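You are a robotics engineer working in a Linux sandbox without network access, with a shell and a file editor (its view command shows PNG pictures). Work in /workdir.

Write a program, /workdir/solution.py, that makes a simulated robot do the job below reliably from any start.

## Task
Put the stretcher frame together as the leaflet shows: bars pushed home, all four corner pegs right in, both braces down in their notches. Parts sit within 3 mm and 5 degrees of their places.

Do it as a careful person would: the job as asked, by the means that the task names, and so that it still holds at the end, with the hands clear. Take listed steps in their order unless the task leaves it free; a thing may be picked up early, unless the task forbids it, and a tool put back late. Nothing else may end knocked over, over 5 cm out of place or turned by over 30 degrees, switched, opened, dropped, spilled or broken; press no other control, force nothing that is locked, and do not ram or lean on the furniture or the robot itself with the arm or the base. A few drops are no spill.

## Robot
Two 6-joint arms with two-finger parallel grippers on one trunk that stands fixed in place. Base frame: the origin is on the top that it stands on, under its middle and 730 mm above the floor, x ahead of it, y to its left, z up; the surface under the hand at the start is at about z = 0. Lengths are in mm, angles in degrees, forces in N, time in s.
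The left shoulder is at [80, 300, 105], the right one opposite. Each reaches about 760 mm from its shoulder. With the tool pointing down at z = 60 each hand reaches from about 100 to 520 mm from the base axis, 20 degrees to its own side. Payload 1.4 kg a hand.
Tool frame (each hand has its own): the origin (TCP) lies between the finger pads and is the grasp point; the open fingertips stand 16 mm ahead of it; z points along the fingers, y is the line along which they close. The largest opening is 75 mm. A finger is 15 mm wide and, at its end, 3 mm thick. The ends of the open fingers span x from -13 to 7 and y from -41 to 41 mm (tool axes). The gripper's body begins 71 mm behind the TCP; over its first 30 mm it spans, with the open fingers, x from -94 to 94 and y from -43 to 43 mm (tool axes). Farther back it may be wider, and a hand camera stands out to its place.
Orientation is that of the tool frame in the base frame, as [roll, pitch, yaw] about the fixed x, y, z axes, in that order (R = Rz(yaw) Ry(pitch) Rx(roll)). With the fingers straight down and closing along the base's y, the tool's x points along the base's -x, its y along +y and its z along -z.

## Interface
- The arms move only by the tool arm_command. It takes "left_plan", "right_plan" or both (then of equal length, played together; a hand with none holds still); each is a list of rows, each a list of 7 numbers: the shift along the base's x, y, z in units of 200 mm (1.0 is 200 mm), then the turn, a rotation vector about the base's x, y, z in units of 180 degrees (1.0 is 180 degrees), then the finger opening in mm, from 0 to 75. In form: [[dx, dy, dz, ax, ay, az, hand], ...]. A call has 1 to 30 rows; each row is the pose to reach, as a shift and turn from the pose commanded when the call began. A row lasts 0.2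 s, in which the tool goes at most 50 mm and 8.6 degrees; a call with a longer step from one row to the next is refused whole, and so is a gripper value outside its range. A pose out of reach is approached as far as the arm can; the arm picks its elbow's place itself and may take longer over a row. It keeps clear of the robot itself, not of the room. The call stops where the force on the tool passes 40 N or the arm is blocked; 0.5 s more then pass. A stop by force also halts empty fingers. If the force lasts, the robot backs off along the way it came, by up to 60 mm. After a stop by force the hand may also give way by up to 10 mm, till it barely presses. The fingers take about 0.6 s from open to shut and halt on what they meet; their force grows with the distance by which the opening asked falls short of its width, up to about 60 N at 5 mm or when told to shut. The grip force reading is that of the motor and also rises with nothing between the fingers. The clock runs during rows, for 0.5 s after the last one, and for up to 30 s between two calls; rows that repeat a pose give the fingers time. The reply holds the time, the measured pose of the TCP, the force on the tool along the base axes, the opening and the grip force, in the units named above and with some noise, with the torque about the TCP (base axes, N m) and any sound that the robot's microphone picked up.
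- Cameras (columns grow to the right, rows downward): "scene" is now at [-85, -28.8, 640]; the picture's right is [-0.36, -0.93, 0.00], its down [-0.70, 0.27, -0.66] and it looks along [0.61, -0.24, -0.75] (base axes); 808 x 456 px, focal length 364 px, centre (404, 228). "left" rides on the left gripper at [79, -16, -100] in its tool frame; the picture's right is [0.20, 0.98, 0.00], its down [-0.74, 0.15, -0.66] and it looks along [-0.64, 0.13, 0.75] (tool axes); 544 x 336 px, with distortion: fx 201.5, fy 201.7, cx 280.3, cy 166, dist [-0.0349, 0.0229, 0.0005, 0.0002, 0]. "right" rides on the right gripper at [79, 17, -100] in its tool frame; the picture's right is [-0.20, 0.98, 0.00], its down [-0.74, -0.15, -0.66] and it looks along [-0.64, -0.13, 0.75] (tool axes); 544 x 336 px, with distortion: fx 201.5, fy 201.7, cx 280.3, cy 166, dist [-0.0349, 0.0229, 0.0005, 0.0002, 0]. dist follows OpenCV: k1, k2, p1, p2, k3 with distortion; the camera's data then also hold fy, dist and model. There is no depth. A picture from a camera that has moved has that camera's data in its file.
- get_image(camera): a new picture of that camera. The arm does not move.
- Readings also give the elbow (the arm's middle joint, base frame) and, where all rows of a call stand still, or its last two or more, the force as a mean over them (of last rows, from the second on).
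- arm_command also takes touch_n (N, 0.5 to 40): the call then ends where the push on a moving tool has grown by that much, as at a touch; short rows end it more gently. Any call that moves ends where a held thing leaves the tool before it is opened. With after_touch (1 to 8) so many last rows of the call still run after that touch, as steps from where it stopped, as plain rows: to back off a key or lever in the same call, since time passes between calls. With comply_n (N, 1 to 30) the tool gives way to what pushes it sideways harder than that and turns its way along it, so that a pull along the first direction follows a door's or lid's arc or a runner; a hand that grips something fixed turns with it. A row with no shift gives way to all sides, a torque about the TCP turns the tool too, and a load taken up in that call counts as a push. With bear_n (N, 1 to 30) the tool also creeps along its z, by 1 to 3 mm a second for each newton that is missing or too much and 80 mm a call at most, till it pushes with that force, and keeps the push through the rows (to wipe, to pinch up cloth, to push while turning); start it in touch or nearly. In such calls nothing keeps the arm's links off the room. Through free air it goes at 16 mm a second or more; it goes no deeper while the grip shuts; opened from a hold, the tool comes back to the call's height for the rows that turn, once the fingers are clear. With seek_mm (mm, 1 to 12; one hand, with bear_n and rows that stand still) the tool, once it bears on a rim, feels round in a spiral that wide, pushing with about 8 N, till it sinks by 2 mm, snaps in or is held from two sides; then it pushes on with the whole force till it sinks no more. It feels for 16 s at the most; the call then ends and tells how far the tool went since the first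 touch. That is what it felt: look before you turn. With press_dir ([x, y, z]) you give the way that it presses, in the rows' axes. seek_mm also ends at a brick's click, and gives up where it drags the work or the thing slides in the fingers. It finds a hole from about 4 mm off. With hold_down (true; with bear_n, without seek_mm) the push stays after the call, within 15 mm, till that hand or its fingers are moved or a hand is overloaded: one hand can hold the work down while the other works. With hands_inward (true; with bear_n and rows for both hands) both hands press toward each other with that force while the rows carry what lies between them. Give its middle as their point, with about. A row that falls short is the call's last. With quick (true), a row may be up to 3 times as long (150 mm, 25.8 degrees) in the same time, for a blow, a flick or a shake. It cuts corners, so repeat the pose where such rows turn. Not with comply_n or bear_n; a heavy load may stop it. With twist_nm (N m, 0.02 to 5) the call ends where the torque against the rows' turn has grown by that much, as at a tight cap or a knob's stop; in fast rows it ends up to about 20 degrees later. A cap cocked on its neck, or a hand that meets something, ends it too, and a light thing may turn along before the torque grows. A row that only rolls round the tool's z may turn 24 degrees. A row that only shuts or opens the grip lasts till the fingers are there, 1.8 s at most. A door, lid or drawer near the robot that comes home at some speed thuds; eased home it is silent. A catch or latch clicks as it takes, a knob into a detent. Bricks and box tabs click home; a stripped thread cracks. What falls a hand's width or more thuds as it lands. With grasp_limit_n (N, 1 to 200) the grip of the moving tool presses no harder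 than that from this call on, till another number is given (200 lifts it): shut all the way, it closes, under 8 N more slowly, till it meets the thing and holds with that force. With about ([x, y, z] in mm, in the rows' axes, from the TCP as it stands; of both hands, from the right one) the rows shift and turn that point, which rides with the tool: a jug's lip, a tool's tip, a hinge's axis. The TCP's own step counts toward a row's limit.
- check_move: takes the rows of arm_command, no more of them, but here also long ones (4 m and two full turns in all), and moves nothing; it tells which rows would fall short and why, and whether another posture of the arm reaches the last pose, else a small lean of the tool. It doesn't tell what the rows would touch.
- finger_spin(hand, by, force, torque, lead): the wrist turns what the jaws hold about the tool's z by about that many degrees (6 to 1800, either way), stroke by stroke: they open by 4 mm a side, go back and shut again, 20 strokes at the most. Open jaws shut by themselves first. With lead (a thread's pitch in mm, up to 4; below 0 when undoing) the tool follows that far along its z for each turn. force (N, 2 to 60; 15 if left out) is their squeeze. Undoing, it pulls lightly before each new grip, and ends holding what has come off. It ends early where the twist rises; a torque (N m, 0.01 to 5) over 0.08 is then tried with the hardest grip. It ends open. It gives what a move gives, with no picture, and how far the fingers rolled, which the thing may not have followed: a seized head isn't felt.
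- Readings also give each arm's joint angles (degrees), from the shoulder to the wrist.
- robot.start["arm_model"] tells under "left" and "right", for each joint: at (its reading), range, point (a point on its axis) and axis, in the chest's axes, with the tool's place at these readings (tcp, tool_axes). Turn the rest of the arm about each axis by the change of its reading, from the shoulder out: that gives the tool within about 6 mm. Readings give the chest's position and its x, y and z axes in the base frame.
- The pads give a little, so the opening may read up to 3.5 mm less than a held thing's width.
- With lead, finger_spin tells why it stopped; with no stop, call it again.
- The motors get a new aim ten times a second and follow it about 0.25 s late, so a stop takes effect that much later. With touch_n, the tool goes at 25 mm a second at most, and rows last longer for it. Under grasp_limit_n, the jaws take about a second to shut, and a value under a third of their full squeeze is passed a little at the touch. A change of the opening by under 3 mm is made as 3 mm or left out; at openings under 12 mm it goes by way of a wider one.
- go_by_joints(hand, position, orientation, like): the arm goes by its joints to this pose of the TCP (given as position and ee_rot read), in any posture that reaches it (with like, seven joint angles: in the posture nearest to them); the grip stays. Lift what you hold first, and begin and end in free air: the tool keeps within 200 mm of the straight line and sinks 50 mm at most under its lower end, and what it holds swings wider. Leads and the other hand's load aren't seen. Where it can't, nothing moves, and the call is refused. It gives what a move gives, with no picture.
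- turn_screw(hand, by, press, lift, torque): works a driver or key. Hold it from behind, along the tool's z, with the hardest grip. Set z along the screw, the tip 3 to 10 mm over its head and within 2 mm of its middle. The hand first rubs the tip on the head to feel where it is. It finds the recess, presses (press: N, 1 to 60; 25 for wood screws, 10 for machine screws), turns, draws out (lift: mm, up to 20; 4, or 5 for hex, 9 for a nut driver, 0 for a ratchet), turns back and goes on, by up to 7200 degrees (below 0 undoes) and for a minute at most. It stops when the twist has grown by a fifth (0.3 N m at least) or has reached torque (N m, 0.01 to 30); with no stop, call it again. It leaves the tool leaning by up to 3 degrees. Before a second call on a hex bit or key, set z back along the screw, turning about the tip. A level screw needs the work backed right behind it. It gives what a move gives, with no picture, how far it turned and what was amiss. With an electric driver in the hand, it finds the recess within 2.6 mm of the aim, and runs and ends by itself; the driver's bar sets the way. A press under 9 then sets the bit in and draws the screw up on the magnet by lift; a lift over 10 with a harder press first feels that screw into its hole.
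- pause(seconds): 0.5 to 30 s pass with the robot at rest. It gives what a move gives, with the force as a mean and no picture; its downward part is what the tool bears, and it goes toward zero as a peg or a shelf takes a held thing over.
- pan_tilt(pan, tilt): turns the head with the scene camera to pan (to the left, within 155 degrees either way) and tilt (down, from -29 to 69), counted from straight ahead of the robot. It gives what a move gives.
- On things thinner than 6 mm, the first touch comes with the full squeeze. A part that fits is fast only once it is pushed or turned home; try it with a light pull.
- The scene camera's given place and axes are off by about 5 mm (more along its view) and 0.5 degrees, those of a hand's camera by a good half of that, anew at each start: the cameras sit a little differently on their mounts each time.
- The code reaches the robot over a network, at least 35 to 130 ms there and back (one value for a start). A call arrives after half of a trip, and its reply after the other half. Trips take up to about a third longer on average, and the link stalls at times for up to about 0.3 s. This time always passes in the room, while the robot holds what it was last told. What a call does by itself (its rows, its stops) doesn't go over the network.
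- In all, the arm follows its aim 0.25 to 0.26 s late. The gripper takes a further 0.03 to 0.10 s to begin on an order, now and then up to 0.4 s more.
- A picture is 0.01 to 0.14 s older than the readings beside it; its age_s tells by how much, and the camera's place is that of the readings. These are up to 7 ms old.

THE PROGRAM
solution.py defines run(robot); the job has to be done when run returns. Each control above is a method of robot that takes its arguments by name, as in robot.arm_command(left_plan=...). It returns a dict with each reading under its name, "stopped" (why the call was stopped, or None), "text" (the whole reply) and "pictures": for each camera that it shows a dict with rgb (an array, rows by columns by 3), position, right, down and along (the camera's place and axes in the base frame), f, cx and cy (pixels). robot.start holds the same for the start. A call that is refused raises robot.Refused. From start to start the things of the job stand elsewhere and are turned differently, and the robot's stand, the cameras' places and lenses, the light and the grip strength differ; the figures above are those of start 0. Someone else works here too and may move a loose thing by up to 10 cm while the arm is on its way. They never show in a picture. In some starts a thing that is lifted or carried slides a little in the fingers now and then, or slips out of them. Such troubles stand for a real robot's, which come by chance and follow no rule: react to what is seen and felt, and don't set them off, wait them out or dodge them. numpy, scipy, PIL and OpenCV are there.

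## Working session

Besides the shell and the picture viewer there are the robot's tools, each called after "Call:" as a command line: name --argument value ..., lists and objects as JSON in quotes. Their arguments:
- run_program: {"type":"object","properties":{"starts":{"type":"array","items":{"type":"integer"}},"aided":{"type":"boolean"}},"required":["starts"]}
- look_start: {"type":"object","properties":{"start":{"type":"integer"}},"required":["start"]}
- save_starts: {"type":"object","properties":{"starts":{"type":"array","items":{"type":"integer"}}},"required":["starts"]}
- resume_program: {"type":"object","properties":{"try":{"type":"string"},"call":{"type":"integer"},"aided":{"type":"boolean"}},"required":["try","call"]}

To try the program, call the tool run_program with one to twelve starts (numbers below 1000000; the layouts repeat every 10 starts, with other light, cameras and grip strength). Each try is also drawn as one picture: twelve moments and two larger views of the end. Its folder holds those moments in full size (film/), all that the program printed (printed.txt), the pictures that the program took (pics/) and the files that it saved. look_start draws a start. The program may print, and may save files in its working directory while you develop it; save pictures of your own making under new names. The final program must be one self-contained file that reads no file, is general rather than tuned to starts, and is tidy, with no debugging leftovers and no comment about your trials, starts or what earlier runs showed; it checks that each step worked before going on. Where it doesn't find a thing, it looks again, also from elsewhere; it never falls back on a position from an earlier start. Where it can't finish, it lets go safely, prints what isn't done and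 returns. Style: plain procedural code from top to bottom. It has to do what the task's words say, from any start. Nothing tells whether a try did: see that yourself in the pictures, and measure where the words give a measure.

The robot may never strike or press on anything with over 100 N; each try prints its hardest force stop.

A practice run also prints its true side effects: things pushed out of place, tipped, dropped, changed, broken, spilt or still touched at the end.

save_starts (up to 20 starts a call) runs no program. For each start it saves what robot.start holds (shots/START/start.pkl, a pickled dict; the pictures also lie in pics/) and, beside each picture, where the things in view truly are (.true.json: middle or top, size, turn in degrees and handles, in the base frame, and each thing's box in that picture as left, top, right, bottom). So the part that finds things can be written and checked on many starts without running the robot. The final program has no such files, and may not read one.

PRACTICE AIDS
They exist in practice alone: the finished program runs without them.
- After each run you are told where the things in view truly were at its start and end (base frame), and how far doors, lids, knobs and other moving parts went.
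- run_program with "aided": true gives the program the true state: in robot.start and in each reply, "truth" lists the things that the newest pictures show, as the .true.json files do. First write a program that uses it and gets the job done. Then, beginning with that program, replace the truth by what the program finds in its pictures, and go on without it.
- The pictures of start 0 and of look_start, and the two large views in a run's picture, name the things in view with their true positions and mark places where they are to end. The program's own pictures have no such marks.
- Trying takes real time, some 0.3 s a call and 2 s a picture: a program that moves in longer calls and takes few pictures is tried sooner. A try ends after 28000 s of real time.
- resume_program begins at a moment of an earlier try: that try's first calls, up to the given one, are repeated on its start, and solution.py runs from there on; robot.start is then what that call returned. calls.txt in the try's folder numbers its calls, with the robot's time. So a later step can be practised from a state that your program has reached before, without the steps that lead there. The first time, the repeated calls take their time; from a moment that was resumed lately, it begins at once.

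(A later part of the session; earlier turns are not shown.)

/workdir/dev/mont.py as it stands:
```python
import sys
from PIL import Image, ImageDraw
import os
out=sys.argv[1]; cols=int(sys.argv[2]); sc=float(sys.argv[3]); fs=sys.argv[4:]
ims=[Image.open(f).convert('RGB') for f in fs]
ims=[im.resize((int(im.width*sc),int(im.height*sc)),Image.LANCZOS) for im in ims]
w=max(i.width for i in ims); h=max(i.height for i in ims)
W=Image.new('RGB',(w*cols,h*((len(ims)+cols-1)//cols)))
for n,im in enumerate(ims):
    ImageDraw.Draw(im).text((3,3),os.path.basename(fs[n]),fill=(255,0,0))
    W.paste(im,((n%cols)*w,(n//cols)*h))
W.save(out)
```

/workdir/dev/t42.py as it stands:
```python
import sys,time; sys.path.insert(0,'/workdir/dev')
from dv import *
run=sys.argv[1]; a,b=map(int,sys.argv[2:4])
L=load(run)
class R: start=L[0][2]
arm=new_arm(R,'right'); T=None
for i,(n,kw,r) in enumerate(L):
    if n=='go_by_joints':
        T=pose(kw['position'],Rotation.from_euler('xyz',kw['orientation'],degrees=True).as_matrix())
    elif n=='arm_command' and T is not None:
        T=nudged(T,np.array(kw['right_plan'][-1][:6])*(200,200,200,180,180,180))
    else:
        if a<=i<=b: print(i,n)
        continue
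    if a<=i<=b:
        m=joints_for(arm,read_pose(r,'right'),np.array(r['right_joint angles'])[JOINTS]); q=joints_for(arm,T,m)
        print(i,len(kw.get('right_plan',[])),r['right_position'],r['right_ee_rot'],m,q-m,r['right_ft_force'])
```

Call:
run_program --starts '[104,106,107,109,110,111,113,114,116,117,118,125]'

```text
start 104: the program ran to its end; ended at 906 s after 532 calls; force stops 0; side effects: none; picture: runs/049_start104/film.png
truly, at the start (base frame, mm): long stretcher bar middle [250.0, -305.0, 23.0], turned 90.0 degrees; long stretcher bar middle [375.0, -680.0, 23.0], turned -179.0 degrees; short stretcher bar middle [385.0, -530.0, 23.0], turned 88.0 degrees; short stretcher bar middle [365.0, -80.0, 23.0], turned 92.0 degrees; short cross brace middle [375.0, -605.0, 18.0], turned 180.0 degrees; long cross brace middle [375.0, -5.0, 18.0], turned 180.0 degrees; corner peg middle [460.0, 80.0, 32.0], turned 90.0 degrees; corner peg middle [410.0, 80.0, 32.0], turned 90.0 degrees; corner peg middle [360.0, 80.0, 32.0], turned 90.0 degrees; corner peg middle [310.0, 80.0, 32.0], turned 90.0 degrees; work board middle [375.0, -305.0, 6.0], turned 90.0 degrees; peg holder middle [385.0, 80.0, 24.0], turned 90.0 degrees
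truly, at the end (base frame, mm): long stretcher bar middle [249.0, -309.0, 23.0], turned 91.0 degrees; long stretcher bar middle [453.0, -307.0, 23.0], turned 91.0 degrees; short stretcher bar middle [352.0, -440.0, 23.0], turned 91.0 degrees; short stretcher bar middle [350.0, -175.0, 23.0], turned 91.0 degrees; short cross brace middle [351.0, -308.0, 28.0], turned -179.0 degrees; long cross brace middle [351.0, -309.0, 28.0], turned 90.0 degrees; corner peg middle [454.0, -439.0, 30.0], turned 27.0 degrees; corner peg middle [452.0, -175.0, 30.0], turned 61.0 degrees; corner peg middle [250.0, -441.0, 30.0], turned 2.0 degrees; corner peg middle [248.0, -177.0, 30.0], turned 71.0 degrees; peg holder middle [385.0, 81.0, 24.0], turned 90.0 degrees; work board middle [375.0, -305.0, 6.0], turned 90.0 degrees; leaflet middle [23.0, -642.0, 133.0], turned 96.0 degrees
[531] The frame is together.

start 106: the program ran to its end; ended at 950 s after 574 calls; force stops 0; side effects: none; picture: runs/049_start106/film.png
truly, at the start (base frame, mm): long stretcher bar middle [249.0, -296.0, 23.0], turned 91.0 degrees; long stretcher bar middle [380.0, -669.0, 23.0], turned -178.0 degrees; short stretcher bar middle [387.0, -519.0, 23.0], turned 89.0 degrees; short stretcher bar middle [360.0, -69.0, 23.0], turned 93.0 degrees; short cross brace middle [379.0, -594.0, 18.0], turned -179.0 degrees; long cross brace middle [369.0, 6.0, 18.0], turned -179.0 degrees; corner peg middle [452.0, 93.0, 32.0], turned 91.0 degrees; corner peg middle [402.0, 92.0, 32.0], turned 91.0 degrees; corner peg middle [352.0, 91.0, 32.0], turned 91.0 degrees; corner peg middle [302.0, 90.0, 32.0], turned 91.0 degrees; work board middle [374.0, -294.0, 6.0], turned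 91.0 degrees; peg holder middle [377.0, 91.0, 24.0], turned 91.0 degrees
truly, at the end (base frame, mm): long stretcher bar middle [248.0, -300.0, 23.0], turned 91.0 degrees; long stretcher bar middle [452.0, -296.0, 23.0], turned 91.0 degrees; short stretcher bar middle [352.0, -430.0, 23.0], turned 91.0 degrees; short stretcher bar middle [347.0, -165.0, 23.0], turned 91.0 degrees; short cross brace middle [350.0, -298.0, 28.0], turned -179.0 degrees; long cross brace middle [350.0, -298.0, 28.0], turned 91.0 degrees; corner peg middle [455.0, -428.0, 30.0], turned 30.0 degrees; corner peg middle [449.0, -164.0, 30.0], turned 57.0 degrees; corner peg middle [251.0, -432.0, 30.0], turned 2.0 degrees; corner peg middle [245.0, -167.0, 30.0], turned 69.0 degrees; peg holder middle [383.0, 94.0, 24.0], turned 90.0 degrees; work board middle [374.0, -294.0, 6.0], turned 91.0 degrees; leaflet middle [39.0, -645.0, 133.0], turned 84.0 degrees
[573] The frame is together.

start 107: the program ran to its end; ended at 1110 s after 663 calls; force stops 0; side effects: none; picture: runs/049_start107/film.png
truly, at the start (base frame, mm): long stretcher bar middle [247.0, -304.0, 23.0], turned 90.0 degrees; long stretcher bar middle [372.0, -679.0, 23.0], turned -179.0 degrees; short stretcher bar middle [382.0, -529.0, 23.0], turned 88.0 degrees; short stretcher bar middle [363.0, -79.0, 23.0], turned 92.0 degrees; short cross brace middle [372.0, -604.0, 18.0], turned 180.0 degrees; long cross brace middle [373.0, -4.0, 18.0], turned 180.0 degrees; corner peg middle [458.0, 80.0, 32.0], turned 90.0 degrees; corner peg middle [408.0, 81.0, 32.0], turned 90.0 degrees; corner peg middle [358.0, 81.0, 32.0], turned 90.0 degrees; corner peg middle [308.0, 81.0, 32.0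], turned 90.0 degrees; leaflet middle [29.0, -624.0, 133.0], turned 78.0 degrees; peg holder middle [383.0, 81.0, 24.0], turned 90.0 degrees; work board middle [372.0, -304.0, 6.0], turned 90.0 degrees
truly, at the end (base frame, mm): long stretcher bar middle [247.0, -306.0, 23.0], turned 90.0 degrees; long stretcher bar middle [451.0, -305.0, 23.0], turned 90.0 degrees; short stretcher bar middle [349.0, -437.0, 23.0], turned 90.0 degrees; short stretcher bar middle [349.0, -173.0, 23.0], turned 90.0 degrees; short cross brace middle [349.0, -306.0, 28.0], turned -180.0 degrees; long cross brace middle [349.0, -306.0, 28.0], turned 90.0 degrees; corner peg middle [451.0, -437.0, 30.0], turned 27.0 degrees; corner peg middle [451.0, -173.0, 30.0], turned 70.0 degrees; corner peg middle [247.0, -438.0, 30.0], turned 2.0 degrees; corner peg middle [247.0, -174.0, 30.0], turned 75.0 degrees; peg holder middle [384.0, 80.0, 24.0], turned 90.0 degrees; work board middle [372.0, -304.0, 6.0], turned 90.0 degrees; leaflet middle [29.0, -624.0, 133.0], turned 78.0 degrees
[372] found lb [374.   -5.2 179.6] -> [388.5 -96.5 179.4] 12.0 [-244.5  170.7]
[662] The frame is together.

start 109: the program ran to its end; ended at 1007 s after 610 calls; force stops 0; side effects: none; picture: runs/049_start109/film.png
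truly, at the start (base frame, mm): long stretcher bar middle [250.0, -305.0, 23.0], turned 90.0 degrees; long stretcher bar middle [375.0, -680.0, 23.0], turned -179.0 degrees; short stretcher bar middle [385.0, -530.0, 23.0], turned 88.0 degrees; short stretcher bar middle [365.0, -80.0, 23.0], turned 92.0 degrees; short cross brace middle [375.0, -605.0, 18.0], turned 180.0 degrees; long cross brace middle [375.0, -5.0, 18.0], turned 180.0 degrees; corner peg middle [460.0, 80.0, 32.0], turned 90.0 degrees; corner peg middle [410.0, 80.0, 32.0], turned 90.0 degrees; corner peg middle [360.0, 80.0, 32.0], turned 90.0 degrees; corner peg middle [310.0, 80.0, 32.0], turned 90.0 degrees; leaflet middle [45.0, -662.0, 133.0], turned 88.0 degrees; peg holder middle [385.0, 80.0, 24.0], turned 90.0 degrees; work board middle [375.0, -305.0, 6.0], turned 90.0 degrees
truly, at the end (base frame, mm): long stretcher bar middle [250.0, -308.0, 23.0], turned 90.0 degrees; long stretcher bar middle [454.0, -306.0, 23.0], turned 90.0 degrees; short stretcher bar middle [353.0, -439.0, 23.0], turned 90.0 degrees; short stretcher bar middle [351.0, -174.0, 23.0], turned 90.0 degrees; short cross brace middle [352.0, -307.0, 28.0], turned -180.0 degrees; long cross brace middle [353.0, -308.0, 28.0], turned 90.0 degrees; corner peg middle [455.0, -438.0, 30.0], turned 28.0 degrees; corner peg middle [453.0, -174.0, 30.0], turned 65.0 degrees; corner peg middle [251.0, -439.0, 30.0], turned 5.0 degrees; corner peg middle [249.0, -175.0, 30.0], turned 69.0 degrees; peg holder middle [387.0, 82.0, 24.0], turned 89.0 degrees; work board middle [375.0, -305.0, 6.0], turned 90.0 degrees; leaflet middle [45.0, -662.0, 133.0], turned 88.0 degrees
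[71] Trouble: the hand doesn't get to where it should
[609] The frame is together.

start 110: the program ran to its end; ended at 1018 s after 604 calls; force stops 0; side effects: none; picture: runs/049_start110/film.png
truly, at the start (base frame, mm): long stretcher bar middle [250.0, -305.0, 23.0], turned 90.0 degrees; long stretcher bar middle [375.0, -680.0, 23.0], turned -179.0 degrees; short stretcher bar middle [385.0, -530.0, 23.0], turned 88.0 degrees; short stretcher bar middle [365.0, -80.0, 23.0], turned 92.0 degrees; short cross brace middle [375.0, -605.0, 18.0], turned 180.0 degrees; long cross brace middle [375.0, -5.0, 18.0], turned 180.0 degrees; corner peg middle [460.0, 80.0, 32.0], turned 90.0 degrees; corner peg middle [410.0, 80.0, 32.0], turned 90.0 degrees; corner peg middle [360.0, 80.0, 32.0], turned 90.0 degrees; corner peg middle [310.0, 80.0, 32.0], turned 90.0 degrees; leaflet middle [17.0, -629.0, 133.0], turned 89.0 degrees; peg holder middle [385.0, 80.0, 24.0], turned 90.0 degrees; work board middle [375.0, -305.0, 6.0], turned 90.0 degrees
truly, at the end (base frame, mm): long stretcher bar middle [248.0, -310.0, 23.0], turned 90.0 degrees; long stretcher bar middle [452.0, -309.0, 23.0], turned 90.0 degrees; short stretcher bar middle [350.0, -441.0, 23.0], turned 90.0 degrees; short stretcher bar middle [349.0, -177.0, 23.0], turned 90.0 degrees; short cross brace middle [350.0, -309.0, 28.0], turned -180.0 degrees; long cross brace middle [350.0, -310.0, 28.0], turned 90.0 degrees; corner peg middle [452.0, -441.0, 30.0], turned 28.0 degrees; corner peg middle [452.0, -177.0, 30.0], turned 61.0 degrees; corner peg middle [248.0, -442.0, 30.0], turned 9.0 degrees; corner peg middle [248.0, -177.0, 30.0], turned 75.0 degrees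; peg holder middle [386.0, 80.0, 24.0], turned 90.0 degrees; work board middle [375.0, -305.0, 6.0], turned 90.0 degrees; leaflet middle [17.0, -629.0, 133.0], turned 89.0 degrees
[603] The frame is together.

start 111: the program ran to its end; ended at 1274 s after 763 calls; force stops 0; side effects: none; picture: runs/049_start111/film.png
truly, at the start (base frame, mm): long stretcher bar middle [251.0, -314.0, 23.0], turned 89.0 degrees; long stretcher bar middle [369.0, -691.0, 23.0], turned 180.0 degrees; short stretcher bar middle [382.0, -542.0, 23.0], turned 87.0 degrees; short stretcher bar middle [371.0, -91.0, 23.0], turned 91.0 degrees; short cross brace middle [371.0, -616.0, 18.0], turned 179.0 degrees; long cross brace middle [382.0, -16.0, 18.0], turned 179.0 degrees; corner peg middle [469.0, 67.0, 32.0], turned 89.0 degrees; corner peg middle [419.0, 68.0, 32.0], turned 89.0 degrees; corner peg middle [369.0, 69.0, 32.0], turned 89.0 degrees; corner peg middle [319.0, 70.0, 32.0], turned 89.0 degrees; work board middle [376.0, -316.0, 6.0], turned 89.0 degrees; peg holder middle [394.0, 68.0, 24.0], turned 89.0 degrees
truly, at the end (base frame, mm): long stretcher bar middle [250.0, -314.0, 23.0], turned 89.0 degrees; long stretcher bar middle [454.0, -318.0, 23.0], turned 89.0 degrees; short stretcher bar middle [349.0, -448.0, 23.0], turned 89.0 degrees; short stretcher bar middle [354.0, -184.0, 23.0], turned 89.0 degrees; short cross brace middle [352.0, -317.0, 28.0], turned 179.0 degrees; long cross brace middle [352.0, -317.0, 28.0], turned 89.0 degrees; corner peg middle [451.0, -450.0, 30.0], turned 26.0 degrees; corner peg middle [456.0, -186.0, 30.0], turned 50.0 degrees; corner peg middle [247.0, -446.0, 30.0], turned 11.0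 degrees; corner peg middle [252.0, -182.0, 30.0], turned 74.0 degrees; peg holder middle [389.0, 74.0, 24.0], turned 89.0 degrees; work board middle [376.0, -316.0, 6.0], turned 89.0 degrees; leaflet middle [24.0, -613.0, 133.0], turned 89.0 degrees
[77] Trouble: the right arm stopped: what it held has slipped out
[88] found S1 [ 385.5 -540.8   -3. ] -> [ 382.8 -540.    -2.5] 12.0 [142.3 143. ]
[125] Trouble: the hand doesn't get to where it should
[202] Trouble: the right arm stopped: what it held has slipped out
[214] found B [ 372.8 -690.4  180. ] -> [ 372.5 -691.3 -179.6] 12.0 [85.8 86.3]
[762] The frame is together.

start 113: the program ran to its end; ended at 961 s after 554 calls; force stops 0; side effects: none; picture: runs/049_start113/film.png
truly, at the start (base frame, mm): long stretcher bar middle [250.0, -305.0, 23.0], turned 90.0 degrees; long stretcher bar middle [375.0, -680.0, 23.0], turned -179.0 degrees; short stretcher bar middle [385.0, -530.0, 23.0], turned 88.0 degrees; short stretcher bar middle [365.0, -80.0, 23.0], turned 92.0 degrees; short cross brace middle [375.0, -605.0, 18.0], turned 180.0 degrees; long cross brace middle [375.0, -5.0, 18.0], turned 180.0 degrees; corner peg middle [460.0, 80.0, 32.0], turned 90.0 degrees; corner peg middle [410.0, 80.0, 32.0], turned 90.0 degrees; corner peg middle [360.0, 80.0, 32.0], turned 90.0 degrees; corner peg middle [310.0, 80.0, 32.0], turned 90.0 degrees; work board middle [375.0, -305.0, 6.0], turned 90.0 degrees; peg holder middle [385.0, 80.0, 24.0], turned 90.0 degrees
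truly, at the end (base frame, mm): long stretcher bar middle [250.0, -305.0, 23.0], turned 90.0 degrees; long stretcher bar middle [454.0, -305.0, 23.0], turned 90.0 degrees; short stretcher bar middle [352.0, -437.0, 23.0], turned 90.0 degrees; short stretcher bar middle [351.0, -173.0, 23.0], turned 90.0 degrees; short cross brace middle [351.0, -305.0, 28.0], turned -180.0 degrees; long cross brace middle [351.0, -306.0, 28.0], turned 90.0 degrees; corner peg middle [454.0, -437.0, 30.0], turned 28.0 degrees; corner peg middle [454.0, -173.0, 30.0], turned 65.0 degrees; corner peg middle [250.0, -437.0, 30.0], turned 5.0 degrees; corner peg middle [250.0, -173.0, 30.0], turned 67.0 degrees; peg holder middle [388.0, 81.0, 24.0], turned 89.0 degrees; work board middle [375.0, -305.0, 6.0], turned 90.0 degrees; leaflet middle [65.0, -661.0, 133.0], turned 95.0 degrees
[553] The frame is together.

start 114: the program ran to its end; ended at 989 s after 583 calls; force stops 0; side effects: none; picture: runs/049_start114/film.png
truly, at the start (base frame, mm): long stretcher bar middle [250.0, -305.0, 23.0], turned 90.0 degrees; long stretcher bar middle [375.0, -680.0, 23.0], turned -179.0 degrees; short stretcher bar middle [385.0, -530.0, 23.0], turned 88.0 degrees; short stretcher bar middle [365.0, -80.0, 23.0], turned 92.0 degrees; short cross brace middle [375.0, -605.0, 18.0], turned 180.0 degrees; long cross brace middle [375.0, -5.0, 18.0], turned 180.0 degrees; corner peg middle [460.0, 80.0, 32.0], turned 90.0 degrees; corner peg middle [410.0, 80.0, 32.0], turned 90.0 degrees; corner peg middle [360.0, 80.0, 32.0], turned 90.0 degrees; corner peg middle [310.0, 80.0, 32.0], turned 90.0 degrees; work board middle [375.0, -305.0, 6.0], turned 90.0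 degrees; peg holder middle [385.0, 80.0, 24.0], turned 90.0 degrees
truly, at the end (base frame, mm): long stretcher bar middle [250.0, -306.0, 23.0], turned 90.0 degrees; long stretcher bar middle [454.0, -307.0, 23.0], turned 90.0 degrees; short stretcher bar middle [352.0, -438.0, 23.0], turned 90.0 degrees; short stretcher bar middle [353.0, -174.0, 23.0], turned 90.0 degrees; short cross brace middle [353.0, -307.0, 28.0], turned 180.0 degrees; long cross brace middle [353.0, -307.0, 28.0], turned 90.0 degrees; corner peg middle [454.0, -438.0, 30.0], turned 27.0 degrees; corner peg middle [455.0, -174.0, 30.0], turned 57.0 degrees; corner peg middle [250.0, -438.0, 30.0], turned 2.0 degrees; corner peg middle [251.0, -174.0, 30.0], turned 72.0 degrees; peg holder middle [387.0, 81.0, 24.0], turned 90.0 degrees; work board middle [375.0, -305.0, 6.0], turned 90.0 degrees; leaflet middle [23.0, -642.0, 133.0], turned 96.0 degrees
[582] The frame is together.

start 116: the program ran to its end; ended at 1179 s after 687 calls; force stops 0; side effects: none; picture: runs/049_start116/film.png
truly, at the start (base frame, mm): long stretcher bar middle [249.0, -296.0, 23.0], turned 91.0 degrees; long stretcher bar middle [380.0, -669.0, 23.0], turned -178.0 degrees; short stretcher bar middle [387.0, -519.0, 23.0], turned 89.0 degrees; short stretcher bar middle [360.0, -69.0, 23.0], turned 93.0 degrees; short cross brace middle [379.0, -594.0, 18.0], turned -179.0 degrees; long cross brace middle [369.0, 6.0, 18.0], turned -179.0 degrees; corner peg middle [452.0, 93.0, 32.0], turned 91.0 degrees; corner peg middle [402.0, 92.0, 32.0], turned 91.0 degrees; corner peg middle [352.0, 91.0, 32.0], turned 91.0 degrees; corner peg middle [302.0, 90.0, 32.0],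 turned 91.0 degrees; work board middle [374.0, -294.0, 6.0], turned 91.0 degrees; peg holder middle [377.0, 91.0, 24.0], turned 91.0 degrees
truly, at the end (base frame, mm): long stretcher bar middle [249.0, -298.0, 23.0], turned 91.0 degrees; long stretcher bar middle [453.0, -295.0, 23.0], turned 91.0 degrees; short stretcher bar middle [352.0, -429.0, 23.0], turned 91.0 degrees; short stretcher bar middle [349.0, -164.0, 23.0], turned 91.0 degrees; short cross brace middle [351.0, -297.0, 28.0], turned -179.0 degrees; long cross brace middle [351.0, -298.0, 28.0], turned 91.0 degrees; corner peg middle [455.0, -427.0, 30.0], turned 29.0 degrees; corner peg middle [451.0, -163.0, 30.0], turned 64.0 degrees; corner peg middle [251.0, -430.0, 30.0], turned -1.0 degrees; corner peg middle [247.0, -166.0, 30.0], turned 76.0 degrees; peg holder middle [382.0, 89.0, 24.0], turned 93.0 degrees; work board middle [374.0, -294.0, 6.0], turned 91.0 degrees; leaflet middle [39.0, -645.0, 133.0], turned 84.0 degrees
[28] Trouble: the right arm stopped: what it held has slipped out
[40] found S0 [354.4 -69.2   3.1] -> [352.6 -67.9   2.5] 12.0 [164.7 163.3]
[59] Trouble: the right arm stopped: what it held has slipped out
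[71] found S0 [351.3 -68.9   2.5] -> [350.7 -68.5   2. ] 12.0 [171.9 170.4]
[405] Trouble: the fingers shut to 0.0 mm, not on the peg
[686] The frame is together.

start 117: the program ran to its end; ended at 1058 s after 636 calls; force stops 0; side effects: none; picture: runs/049_start117/film.png
truly, at the start (base frame, mm): long stretcher bar middle [247.0, -304.0, 23.0], turned 90.0 degrees; long stretcher bar middle [372.0, -679.0, 23.0], turned -179.0 degrees; short stretcher bar middle [382.0, -529.0, 23.0], turned 88.0 degrees; short stretcher bar middle [363.0, -79.0, 23.0], turned 92.0 degrees; short cross brace middle [372.0, -604.0, 18.0], turned 180.0 degrees; long cross brace middle [373.0, -4.0, 18.0], turned 180.0 degrees; corner peg middle [458.0, 80.0, 32.0], turned 90.0 degrees; corner peg middle [408.0, 81.0, 32.0], turned 90.0 degrees; corner peg middle [358.0, 81.0, 32.0], turned 90.0 degrees; corner peg middle [308.0, 81.0, 32.0], turned 90.0 degrees; leaflet middle [29.0, -624.0, 133.0], turned 78.0 degrees; peg holder middle [383.0, 81.0, 24.0], turned 90.0 degrees; work board middle [372.0, -304.0, 6.0], turned 90.0 degrees
truly, at the end (base frame, mm): long stretcher bar middle [247.0, -306.0, 23.0], turned 90.0 degrees; long stretcher bar middle [451.0, -307.0, 23.0], turned 90.0 degrees; short stretcher bar middle [348.0, -438.0, 23.0], turned 90.0 degrees; short stretcher bar middle [349.0, -174.0, 23.0], turned 90.0 degrees; short cross brace middle [348.0, -307.0, 28.0], turned 180.0 degrees; long cross brace middle [348.0, -307.0, 28.0], turned 90.0 degrees; corner peg middle [450.0, -438.0, 30.0], turned 26.0 degrees; corner peg middle [451.0, -174.0, 30.0], turned 64.0 degrees; corner peg middle [246.0, -438.0, 30.0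], turned -1.0 degrees; corner peg middle [247.0, -174.0, 30.0], turned 71.0 degrees; peg holder middle [383.0, 80.0, 24.0], turned 90.0 degrees; work board middle [372.0, -304.0, 6.0], turned 90.0 degrees; leaflet middle [29.0, -624.0, 133.0], turned 78.0 degrees
[635] The frame is together.

start 118: the program ran to its end; ended at 1088 s after 658 calls; force stops 0; side effects: none; picture: runs/049_start118/film.png
truly, at the start (base frame, mm): long stretcher bar middle [296.0, -297.0, 23.0], turned 90.0 degrees; long stretcher bar middle [424.0, -671.0, 23.0], turned -179.0 degrees; short stretcher bar middle [433.0, -521.0, 23.0], turned 88.0 degrees; short stretcher bar middle [410.0, -71.0, 23.0], turned 92.0 degrees; short cross brace middle [424.0, -596.0, 18.0], turned -180.0 degrees; long cross brace middle [419.0, 4.0, 18.0], turned -180.0 degrees; corner peg middle [503.0, 89.0, 32.0], turned 90.0 degrees; corner peg middle [453.0, 89.0, 32.0], turned 90.0 degrees; corner peg middle [403.0, 89.0, 32.0], turned 90.0 degrees; corner peg middle [353.0, 88.0, 32.0], turned 90.0 degrees; leaflet middle [65.0, -634.0, 133.0], turned 94.0 degrees; peg holder middle [428.0, 89.0, 24.0], turned 90.0 degrees; work board middle [421.0, -296.0, 6.0], turned 90.0 degrees
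truly, at the end (base frame, mm): long stretcher bar middle [275.0, -299.0, 23.0], turned 90.0 degrees; long stretcher bar middle [479.0, -300.0, 23.0], turned 90.0 degrees; short stretcher bar middle [376.0, -431.0, 23.0], turned 90.0 degrees; short stretcher bar middle [378.0, -167.0, 23.0], turned 90.0 degrees; short cross brace middle [377.0, -300.0, 28.0], turned 180.0 degrees; long cross brace middle [377.0, -300.0, 28.0], turned 90.0 degrees; corner peg middle [478.0, -432.0, 30.0], turned 35.0 degrees; corner peg middle [480.0, -168.0, 30.0], turned 69.0 degrees; corner peg middle [275.0, -431.0, 30.0], turned 12.0 degrees; corner peg middle [276.0, -167.0, 30.0], turned 75.0 degrees; peg holder middle [430.0, 89.0, 24.0], turned 90.0 degrees; leaflet middle [65.0, -634.0, 133.0], turned 94.0 degrees; work board middle [421.0, -296.0, 6.0], turned 90.0 degrees
[657] The frame is together.

start 125: the program ran to its end; ended at 1139 s after 679 calls; force stops 0; side effects: none; picture: runs/049_start125/film.png
truly, at the start (base frame, mm): long stretcher bar middle [306.0, -292.0, 23.0], turned 90.0 degrees; long stretcher bar middle [433.0, -666.0, 23.0], turned -179.0 degrees; short stretcher bar middle [442.0, -516.0, 23.0], turned 88.0 degrees; short stretcher bar middle [419.0, -66.0, 23.0], turned 92.0 degrees; short cross brace middle [433.0, -591.0, 18.0], turned -180.0 degrees; long cross brace middle [428.0, 9.0, 18.0], turned -180.0 degrees; corner peg middle [513.0, 94.0, 32.0], turned 90.0 degrees; corner peg middle [463.0, 94.0, 32.0], turned 90.0 degrees; corner peg middle [413.0, 93.0, 32.0], turned 90.0 degrees; corner peg middle [363.0, 93.0, 32.0], turned 90.0 degrees; leaflet middle [83.0, -636.0, 133.0], turned 101.0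 degrees; peg holder middle [438.0, 94.0, 24.0], turned 90.0 degrees; work board middle [431.0, -291.0, 6.0], turned 90.0 degrees
truly, at the end (base frame, mm): long stretcher bar middle [275.0, -290.0, 23.0], turned 90.0 degrees; long stretcher bar middle [479.0, -290.0, 23.0], turned 90.0 degrees; short stretcher bar middle [377.0, -422.0, 23.0], turned 90.0 degrees; short stretcher bar middle [376.0, -157.0, 23.0], turned 90.0 degrees; short cross brace middle [377.0, -290.0, 28.0], turned -180.0 degrees; long cross brace middle [377.0, -291.0, 28.0], turned 90.0 degrees; corner peg middle [479.0, -421.0, 30.0], turned 32.0 degrees; corner peg middle [478.0, -157.0, 30.0], turned 64.0 degrees; corner peg middle [276.0, -422.0, 30.0], turned 14.0 degrees; corner peg middle [274.0, -158.0, 30.0], turned 71.0 degrees; peg holder middle [441.0, 94.0, 24.0], turned 90.0 degrees; leaflet middle [83.0, -636.0, 133.0], turned 101.0 degrees; work board middle [431.0, -291.0, 6.0], turned 90.0 degrees
[104] Trouble: the short bar isn't where it was
[115] found S1 [ 447.1 -520.7   -1.1] -> [ 498.  -467.2   -2.4] 12.0 [-218.3  104.1]
[678] The frame is together.
```

```bash
cd /workdir; grep -B14 -A1 "Trouble" runs/049_start109/looks.txt | cut -c1-160; python3 dev/t42.py 049_start109 30 72 | cut -c1-220
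```

```text
  [32] look [-0.7 -0.5 -0.2 -0.2  0.1  0. ] A:185/1.0 B:23/1.0 S0:137/0.9 S1:103/1.0 lb:183/1.0 sb:32/1.0 h:31/1.0
  [36] look [ 0.1  0.2  0.2  0.1  0.  -0. ] A:207/1.0 B:15/0.6 S0:138/1.0 S1:71/1.0 lb:171/1.0 sb:13/1.0 h:25/1.0
  [43] look [-0.3 -0.1 -0.3 -0.1  0.   0.1] A:170/1.0 S0:137/1.0 S1:53/1.0 lb:134/1.0 h:15/1.0
  [48] look [ 0.3  0.1  0.1  0.1 -0.2  0. ] A:200/1.0 B:25/0.9 S0:198/1.0 S1:98/1.0 lb:183/0.8 sb:29/1.0 h:34/1.0
  [50] look [-0.   0.1 -0.6  0.1  0.1  0.1] S0:105/1.0 S1:51/1.0 lb:161/1.0 h:18/0.9
  [52] look [-0.4 -0.3  0.2 -0.1  0.2 -0. ] S0:140/1.0 S1:32/1.0 lb:150/0.9
  [54] look [-0.2 -0.2 -0.  -0.   0.1  0.1] S0:141/1.0 S1:30/1.0 lb:143/0.9
  [57] look [ 0.1  0.4 -0.3  0.   0.   0. ] S0:99/1.0 S1:30/1.0 lb:143/0.9
  [60] look [ 0.   0.3 -0.1  0.1  0.   0. ] S0:100/1.0 S1:30/1.0 lb:145/0.9
  [63] look [ 0.1  0.   0.   0.  -0.  -0.1] S0:101/1.0 S1:30/1.0 lb:145/0.9
  [65] look [-0.1  0.   0.2  0.   0.  -0. ] S0:100/1.0 S1:30/1.0 lb:144/0.9
  [67] look [-0.  0. -0.  0.  0.  0.] S0:101/1.0 S1:30/1.0 lb:145/0.9
  [69] look [-0.   0.2  0.1  0.   0.1  0.1] S0:99/1.0 S1:31/1.0 lb:145/0.9
  [71] look [ 0.1 -0.   0.   0.   0.  -0. ] S0:99/1.0 S1:31/1.0 lb:145/0.9
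[71] Trouble: the hand doesn't get to where it should
  [75] look [-0.2  1.6  0.4 -0.1  0.   0.2] bd:80/1.0 S0:159/0.8 lb:113/1.0 h:33/0.9 p3:17/1.0Traceback (most recent call last):
  File "/workdir/dev/t42.py", line 4, in <module>
    L=load(run)
  File "/workdir/dev/logw.py", line 13, in load
    out=[]; f=open(run+'/log.pkl','rb')
              ~~~~^^^^^^^^^^^^^^^^^^^^^
FileNotFoundError: [Errno 2] No such file or directory: '049_start109/log.pkl'
```

```bash
cd /workdir; grep -B12 -A1 "doesn't get" runs/049_start111/looks.txt | cut -c1-160; python3 dev/t42.py 049_start111 96 126 | cut -c1-220;  grep -B14 -A14 "fingers shut" runs/049_start116/looks.txt | cut -c1-180; python3 dev/t42.py 049_start116 385 406 | cut -c1-220
```

```text
  [104] look [ 0.5  0.3  0.1 -0.1 -0.   0.1] B:146/0.9 A:73/0.9 S1:170/1.0 sb:122/1.0
  [106] look [-0.   0.1 -0.1 -0.   0.1  0. ] B:163/1.0 A:71/1.0 S1:133/1.0 sb:130/1.0
  [108] look [ 0.2 -1.1 -0.3 -0.  -0.1 -0.1] bd:58/1.0 B:273/1.0 A:45/0.9 S1:126/0.7 sb:103/0.9
  [110] look [-0.1  0.6  0.2  0.2  0.1  0. ] B:147/1.0 A:57/1.0 S1:120/0.7 sb:190/1.0
  [112] look [ 0.6  0.4  0.4  0.  -0.1  0. ] B:130/1.0 A:63/1.0 S1:123/0.7 sb:192/1.0
  [119] look [ 1.6 -0.5  0.1 -0.1 -0.2  0.1] B:121/1.0 A:57/1.0 S1:129/0.9 sb:172/1.0
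  [120] look [ 0.2 -0.2 -0.1  0.   0.   0. ] B:121/1.0 A:57/1.0 S1:140/0.9 sb:172/1.0
  [121] look [ 0.1 -0.1 -0.   0.   0.   0. ] B:121/1.0 A:57/1.0 S1:147/0.9 sb:172/1.0
  [122] look [ 0.1 -0.2 -0.2 -0.   0.  -0. ] B:121/1.0 A:57/1.0 S1:146/0.9 sb:172/1.0
  [123] look [ 0.1 -0.2 -0.1  0.   0.  -0. ] B:121/1.0 A:57/1.0 S1:145/1.0 sb:172/1.0
  [124] look [ 0.1 -0.1 -0.   0.   0.  -0. ] B:121/1.0 A:57/1.0 S1:142/1.0 sb:172/1.0
  [125] look [ 0.1 -0.1 -0.1 -0.   0.  -0. ] B:121/1.0 A:58/1.0 S1:142/0.9 sb:172/1.0
[125] Trouble: the hand doesn't get to where it should
[127] STEP a short bar isn't home
[384] proud 0.3 32.0
[384] STEP a corner peg isn't in
  [386] look [ 0.7 -0.4  0.1  0.  -0.2 -0.1] bd:55/1.0 B:67/1.0 A:248/1.0 S0:104/1.0 lb:112/1.0 S1:105/1.0 sb:116/1.0 p3:36/1.0
  [388] look [-0.6 -0.3  0.4 -0.1  0.1  0. ] bd:70/1.0 B:111/1.0 A:196/1.0 S0:142/1.0 S1:96/1.0 sb:149/1.0
[388] frame A [ 244.  -296.5  -89.3] S0 [0.09, 0.35, -0.09] S1 [-0.11, 0.03, -0.05] B [-0.22, 0.58, -0.07]
[388] gaps [ 0.5 -0.  -0.1  0.3] [ 0.1  0.7 -0.1  0.5] -0.2
[388] peg tilt 15 48
  [390] look [ 0.9  0.1 -0.  -0.2  0.1 -0. ] bd:67/1.0 lb:122/1.0 h:123/1.0 p0:24/0.9 p1:18/1.0 p2:36/1.0
  [393] look [ 0.1  0.  -0.9 -0.1  0.1  0.1] bd:68/1.0 lb:145/1.0 h:129/1.0 p0:19/0.9 p2:34/0.9
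  [395] look [-0.1  0.   0.   0.   0.2  0.2] bd:70/1.0 lb:96/1.0 h:127/1.0 p2:29/1.0
  [400] look [ 0.5 -0.   0.9  0.2 -0.   0. ] bd:70/1.0 lb:100/1.0 h:115/0.9 p2:25/0.9
  [401] look [0.2 0.  0.1 0.1 0.1 0.1] bd:70/1.0 lb:100/1.0 h:119/1.0 p2:25/0.9
  [402] look [ 0.4  0.2  0.1  0.2 -0.   0.1] bd:70/1.0 lb:100/1.0 h:130/1.0 p2:25/1.0
  [403] look [ 4.   2.9  0.4  0.8 -1.1 -0.1] bd:70/1.0 lb:148/1.0 h:118/1.0 p2:27/1.0
[405] Trouble: the fingers shut to 0.0 mm, not on the peg
  [409] look [-0.7 -0.4 -0.5  0.2 -0.1 -0.2] bd:77/1.0 B:160/1.0 S0:116/0.7 lb:141/0.9 h:37/0.5
  [409] look [-0.7 -0.4 -0.5  0.2 -0.1 -0.2] bd:77/1.0 B:160/1.0 S0:116/0.7 lb:141/0.9 h:37/0.5
  [409] look [-0.6 -0.4 -0.5  0.2 -0.1 -0.2] bd:77/1.0 B:160/1.0 S0:116/0.7 lb:141/0.9 h:36/0.9
  [411] look [-0.4 -0.8 -0.4  0.1  0.   0.1] B:114/1.0 A:83/1.0 S0:95/1.0 lb:174/1.0 S1:158/1.0 sb:55/1.0 h:48/1.0 p0:19/1.0 p1:27/1.0 p3:22/1.0
  [413] look [ 0.6 -1.   0.4 -0.1 -0.  -0.1] bd:97/1.0 B:193/1.0 A:66/1.0 S0:80/1.0 S1:105/0.9 sb:117/1.0
  [415] look [ 0.7 -0.5  0.1  0.1 -0.3 -0. ] bd:75/1.0 B:111/1.0 S1:72/1.0 sb:87/0.9
[415] STEP a corner peg isn't in
  [417] look [-0.5  0.  -0.3  0.2  0.1 -0. ] bd:68/1.0 B:107/1.0 A:200/0.9 S0:143/1.0 lb:14/1.0 S1:97/1.0 sb:151/1.0 p3:14/1.0
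  [419] look [ 0.7 -0.6  0.3 -0.1 -0.2 -0. ] bd:55/1.0 B:68/1.0 A:249/1.0 S0:105/1.0 lb:113/1.0 S1:104/1.0 sb:116/1.0 p3:36/1.0
[419] frame A [ 243.8 -296.6  -89.3] S0 [0.15, 0.13, -0.1] S1 [-0.04, -0.2, -0.04] B [0.07, 0.8, -0.1]
[419] gaps [0.3 0.  0.1 0.2] [ 0.2  0.9 -0.   0.6] 0.1
[419] peg tilt 15 48
  [421] look [-0.9 -0.1  0.3 -0.6  0.3  0.1] bd:68/1.0 lb:95/1.0 h:123/1.0 p0:18/0.9 p1:13/1.0 p2:36/1.0
  [426] look [-0.   0.3 -0.8 -0.2  0.2  0.1] bd:71/1.0 lb:96/1.0 h:133/1.0 p0:14/0.9 p2:35/1.0Traceback (most recent call last):
  File "/workdir/dev/t42.py", line 4, in <module>
    L=load(run)
  File "/workdir/dev/logw.py", line 13, in load
    out=[]; f=open(run+'/log.pkl','rb')
              ~~~~^^^^^^^^^^^^^^^^^^^^^
FileNotFoundError: [Errno 2] No such file or directory: '049_start111/log.pkl'
Traceback (most recent call last):
  File "/workdir/dev/t42.py", line 4, in <module>
    L=load(run)
  File "/workdir/dev/logw.py", line 13, in load
    out=[]; f=open(run+'/log.pkl','rb')
              ~~~~^^^^^^^^^^^^^^^^^^^^^
FileNotFoundError: [Errno 2] No such file or directory: '049_start116/log.pkl'
```

```bash
cd /workdir; python3 dev/t42.py runs/049_start109 49 72 | cut -c1-220; echo; python3 dev/t42.py runs/049_start111 107 126 | cut -c1-220; echo; python3 dev/t42.py runs/049_start116 389 406 | cut -c1-220; python3 dev/mont.py tmp/m.png 3 0.6 runs/049_start116/ov/0{395,400,403}.jpg runs/049_start111/ov/0{112,119,125}.jpg runs/049_start109/ov/00{52,54,71}.jpg
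```

```text
49 7 [388.4, -175.3, 78.1] [-179.8, -4.1, 178.2] [17.81 31.21 76.24 76.49 88.81 19.57] [-0.36  1.54 -1.57  0.62 -0.62 -0.73] [-9.5, -2.3, -3.3]
50 get_image
51 9 [388.8, -176.3, 51.8] [-179.4, -4.1, 177.8] [17.76 32.04 80.97 71.06 89.16 19.92] [-0.37  1.41  0.51 -0.59  0.53  0.49] [0.5, 0.8, 2.6]
52 get_image
53 6 [388.0, -176.6, 49.0] [-179.4, -4.2, 177.9] [17.76 32.05 81.62 70.49 89.14 19.81] [-0.37  1.67  0.73 -1.29  0.56 -0.95] [1.9, 1.2, 7.0]
54 get_image
55 6 [388.0, -176.7, 48.8] [-179.4, -4.2, 177.9] [17.74 32.05 81.66 70.45 89.14 19.79] [-0.35  1.9   1.58 -2.58  0.56 -0.89] [2.7, 2.8, 10.2]
56 5 [387.7, -177.0, 48.6] [-179.6, -3.8, 177.9] [17.69 31.54 82.42 69.77 89.09 19.75] [-0.3   2.42  2.65 -4.59  0.88 -0.85] [5.2, 3.0, 14.7]
57 get_image
58 6 [387.6, -177.0, 48.9] [-179.6, -3.9, 177.9] [17.68 31.6  82.28 69.94 89.05 19.74] [-0.33  2.48  1.21 -2.05  0.64 -0.85] [0.2, 1.9, 9.6]
59 5 [387.8, -177.1, 48.7] [-179.6, -4.0, 177.9] [17.65 31.73 82.13 70.04 89.02 19.7 ] [-0.3   3.69  1.36 -3.13  1.01 -0.81] [-6.7, -1.5, 10.7]
60 get_image
61 6 [387.6, -177.1, 48.8] [-179.6, -4.0, 178.0] [17.67 31.69 82.17 70.04 89.03 19.62] [-0.34  2.66  1.32 -2.44  0.72 -0.74] [-0.3, 1.2, 9.9]
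62 5 [387.7, -177.3, 48.6] [-179.5, -4.0, 177.9] [17.66 31.73 82.16 70.05 89.12 19.72] [-0.33  3.94  1.34 -3.43  1.01 -0.84] [-0.8, 0.7, 12.7]
63 get_image
64 6 [387.7, -177.2, 48.7] [-179.6, -4.0, 177.9] [17.64 31.7  82.18 70.03 89.02 19.69] [-0.31  2.9   1.33 -2.75  0.75 -0.81] [1.3, 0.6, 12.4]
65 get_image
66 6 [387.7, -177.3, 48.7] [-179.6, -4.0, 177.9] [17.62 31.7  82.19 70.02 89.02 19.68] [-0.3   3.18  1.33 -2.78  0.77 -0.8 ] [2.3, 1.5, 13.2]
67 get_image
68 6 [387.7, -177.3, 48.7] [-179.7, -4.0, 177.9] [17.58 31.67 82.24 69.97 88.93 19.64] [-0.26  3.26  1.29 -2.74  0.87 -0.76] [-1.3, 0.8, 12.6]
69 get_image
70 6 [387.7, -177.4, 48.7] [-179.6, -4.0, 178.0] [17.62 31.7  82.19 70.02 89.03 19.58] [-0.3   3.2   1.37 -2.82  0.82 -0.7 ] [-1.7, 0.1, 12.1]
71 get_image
72 9 [389.0, -177.5, 76.0] [-179.6, -4.0, 178.2] [17.58 31.19 76.72 76.   89.05 19.34] [-0.25 -1.86 -1.    0.56  0.8  -0.45] [-0.2, 1.9, -4.3]

107 17 [310.0, -544.2, 82.2] [-178.8, 1.9, 174.8] [-40.24  23.23  85.98  68.56  89.9  -35.01] [ 0.17 -1.49 -1.64  0.94  0.34  0.81] [-0.3, 0.0, -4.0]
108 get_image
109 8 [326.4, -451.9, 81.0] [179.8, 2.4, 175.1] [-27.18  15.06  97.16  65.65  88.91 -22.25] [ 0.16 -1.53  1.29 -1.29 -0.41  0.79] [6.5, -4.5, 1.3]
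110 get_image
111 9 [325.1, -454.6, 54.2] [179.8, 2.4, 175.0] [-27.69  16.24 101.85  59.78  88.89 -22.67] [-0.3   0.61  1.24 -1.34 -0.4  -0.77] [1.0, 1.6, 2.8]
112 get_image
113 8 [328.3, -456.1, 35.1] [-179.9, 3.7, 175.3] [-27.75  16.93 105.3   54.34  88.65 -23.  ] [-0.36  1.11  1.2  -0.65 -0.15 -0.59] [1.5, 0.3, 5.8]
114 5 [327.0, -456.1, 35.1] [-179.8, 3.4, 175.1] [-27.76  16.92 105.35  54.53  88.87 -22.82] [-0.35  1.37  1.15  1.41  0.93  1.02] [1.2, 0.2, 4.9]
115 5 [326.5, -456.1, 35.0] [-179.8, 3.3, 175.0] [-27.79  16.93 105.38  54.58  88.91 -22.75] [-0.32  1.61  1.12  1.83  1.39  1.28] [1.4, 0.6, 5.3]
116 5 [326.0, -456.0, 34.0] [-179.9, 3.1, 174.8] [-27.84  17.11 105.41  54.6   88.9  -22.61] [-0.27  1.66  1.09  2.21  1.83  1.37] [-2.5, 1.7, 3.6]
117 5 [325.9, -456.0, 34.0] [-179.9, 3.1, 174.6] [-27.87  17.1  105.42  54.59  88.91 -22.43] [-0.24  1.67  1.08  2.61  2.2   1.2 ] [-1.5, 1.2, 3.4]
118 5 [325.5, -456.9, 34.1] [-179.7, 3.0, 175.0] [-27.89  17.1  105.4   54.62  89.11 -22.85] [-0.22  1.66  1.1   2.98  2.34 -0.61] [-0.2, 1.9, 3.1]
119 get_image
120 get_image
121 get_image
122 get_image
123 get_image
124 get_image
125 get_image
126 17 [324.5, -458.5, 83.5] [-178.1, 2.3, 175.2] [-27.33  14.63  97.17  65.35  90.88 -22.51] [ 0.17 -1.45 -1.5   0.75  0.57  0.74] [-1.4, 0.0, -4.0]

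389 23 [344.7, 108.2, 80.0] [178.8, 18.7, -127.9] [54.77 46.79 48.78 65.69 89.66  2.53] [ 0.13  1.03 -0.56  0.56 -0.33 -0.88] [-7.4, -10.8, -3.7]
390 get_image
391 6 [347.2, 103.1, 68.2] [179.4, 18.4, -128.0] [54.39 45.84 53.11 62.64 90.15  2.26] [-0.36 -2.14  0.38 -0.45  0.62 -0.61] [7.7, 10.8, 2.4]
392 5 [348.3, 102.9, 74.3] [179.6, 18.9, -128.3] [54.35 45.48 52.42 63.2  90.46  2.51] [-0.32 -1.77 -1.38  0.94  0.68  0.9 ] [3.1, 3.9, -1.4]
393 get_image
394 6 [345.5, 101.3, 68.0] [179.1, 18.8, -128.7] [54.35 44.43 55.67 61.07 90.08  2.88] [-0.31 -1.21 -0.08 -0.7  -0.71  0.67] [4.8, 5.9, 1.4]
395 get_image
396 6 [345.0, 100.8, 57.1] [179.1, 18.3, -128.4] [54.34 44.73 57.56 59.38 89.96  2.6 ] [-0.34  1.59 -0.04 -0.94 -0.53 -0.92] [1.8, 5.1, 6.6]
397 5 [345.7, 100.3, 56.9] [179.3, 18.3, -128.3] [54.31 44.74 57.59 59.36 90.12  2.48] [-0.3   1.58 -0.07 -1.66  1.03 -0.89] [2.6, 4.6, 7.4]
398 5 [345.9, 100.1, 56.7] [179.4, 18.3, -128.3] [54.31 44.73 57.65 59.31 90.22  2.48] [-0.31  1.59 -0.13 -2.39  1.34 -0.89] [-2.2, -0.6, 4.7]
399 5 [346.6, 100.4, 56.9] [179.5, 18.5, -128.3] [54.3  44.68 57.72 59.1  90.32  2.47] [-0.3   1.65 -0.2  -3.    1.56 -0.88] [-0.6, 0.2, 4.8]
400 get_image
401 get_image
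402 get_image
403 get_image
404 5 [356.0, 108.5, 58.6] [-179.6, 21.4, -128.1] [54.3  44.68 57.78 56.16 91.28  2.24] [-0.3   1.64 -0.26 -0.06  0.6  -0.65] [-4.0, -4.4, 0.8]
405 5 [356.2, 108.4, 58.3] [-179.6, 21.4, -128.1] [54.28 44.69 57.84 56.1  91.27  2.21] [-0.27  1.63 -0.32 -0.    0.61 -0.63] [0.6, 2.4, 4.9]
406 7 [355.9, 107.6, 81.4] [-179.5, 21.4, -128.1] [54.29 44.95 52.12 61.56 91.37  2.22] [-0.28  1.6  -1.3   0.62  0.51 -0.63] [-8.4, -11.0, -3.7]
```

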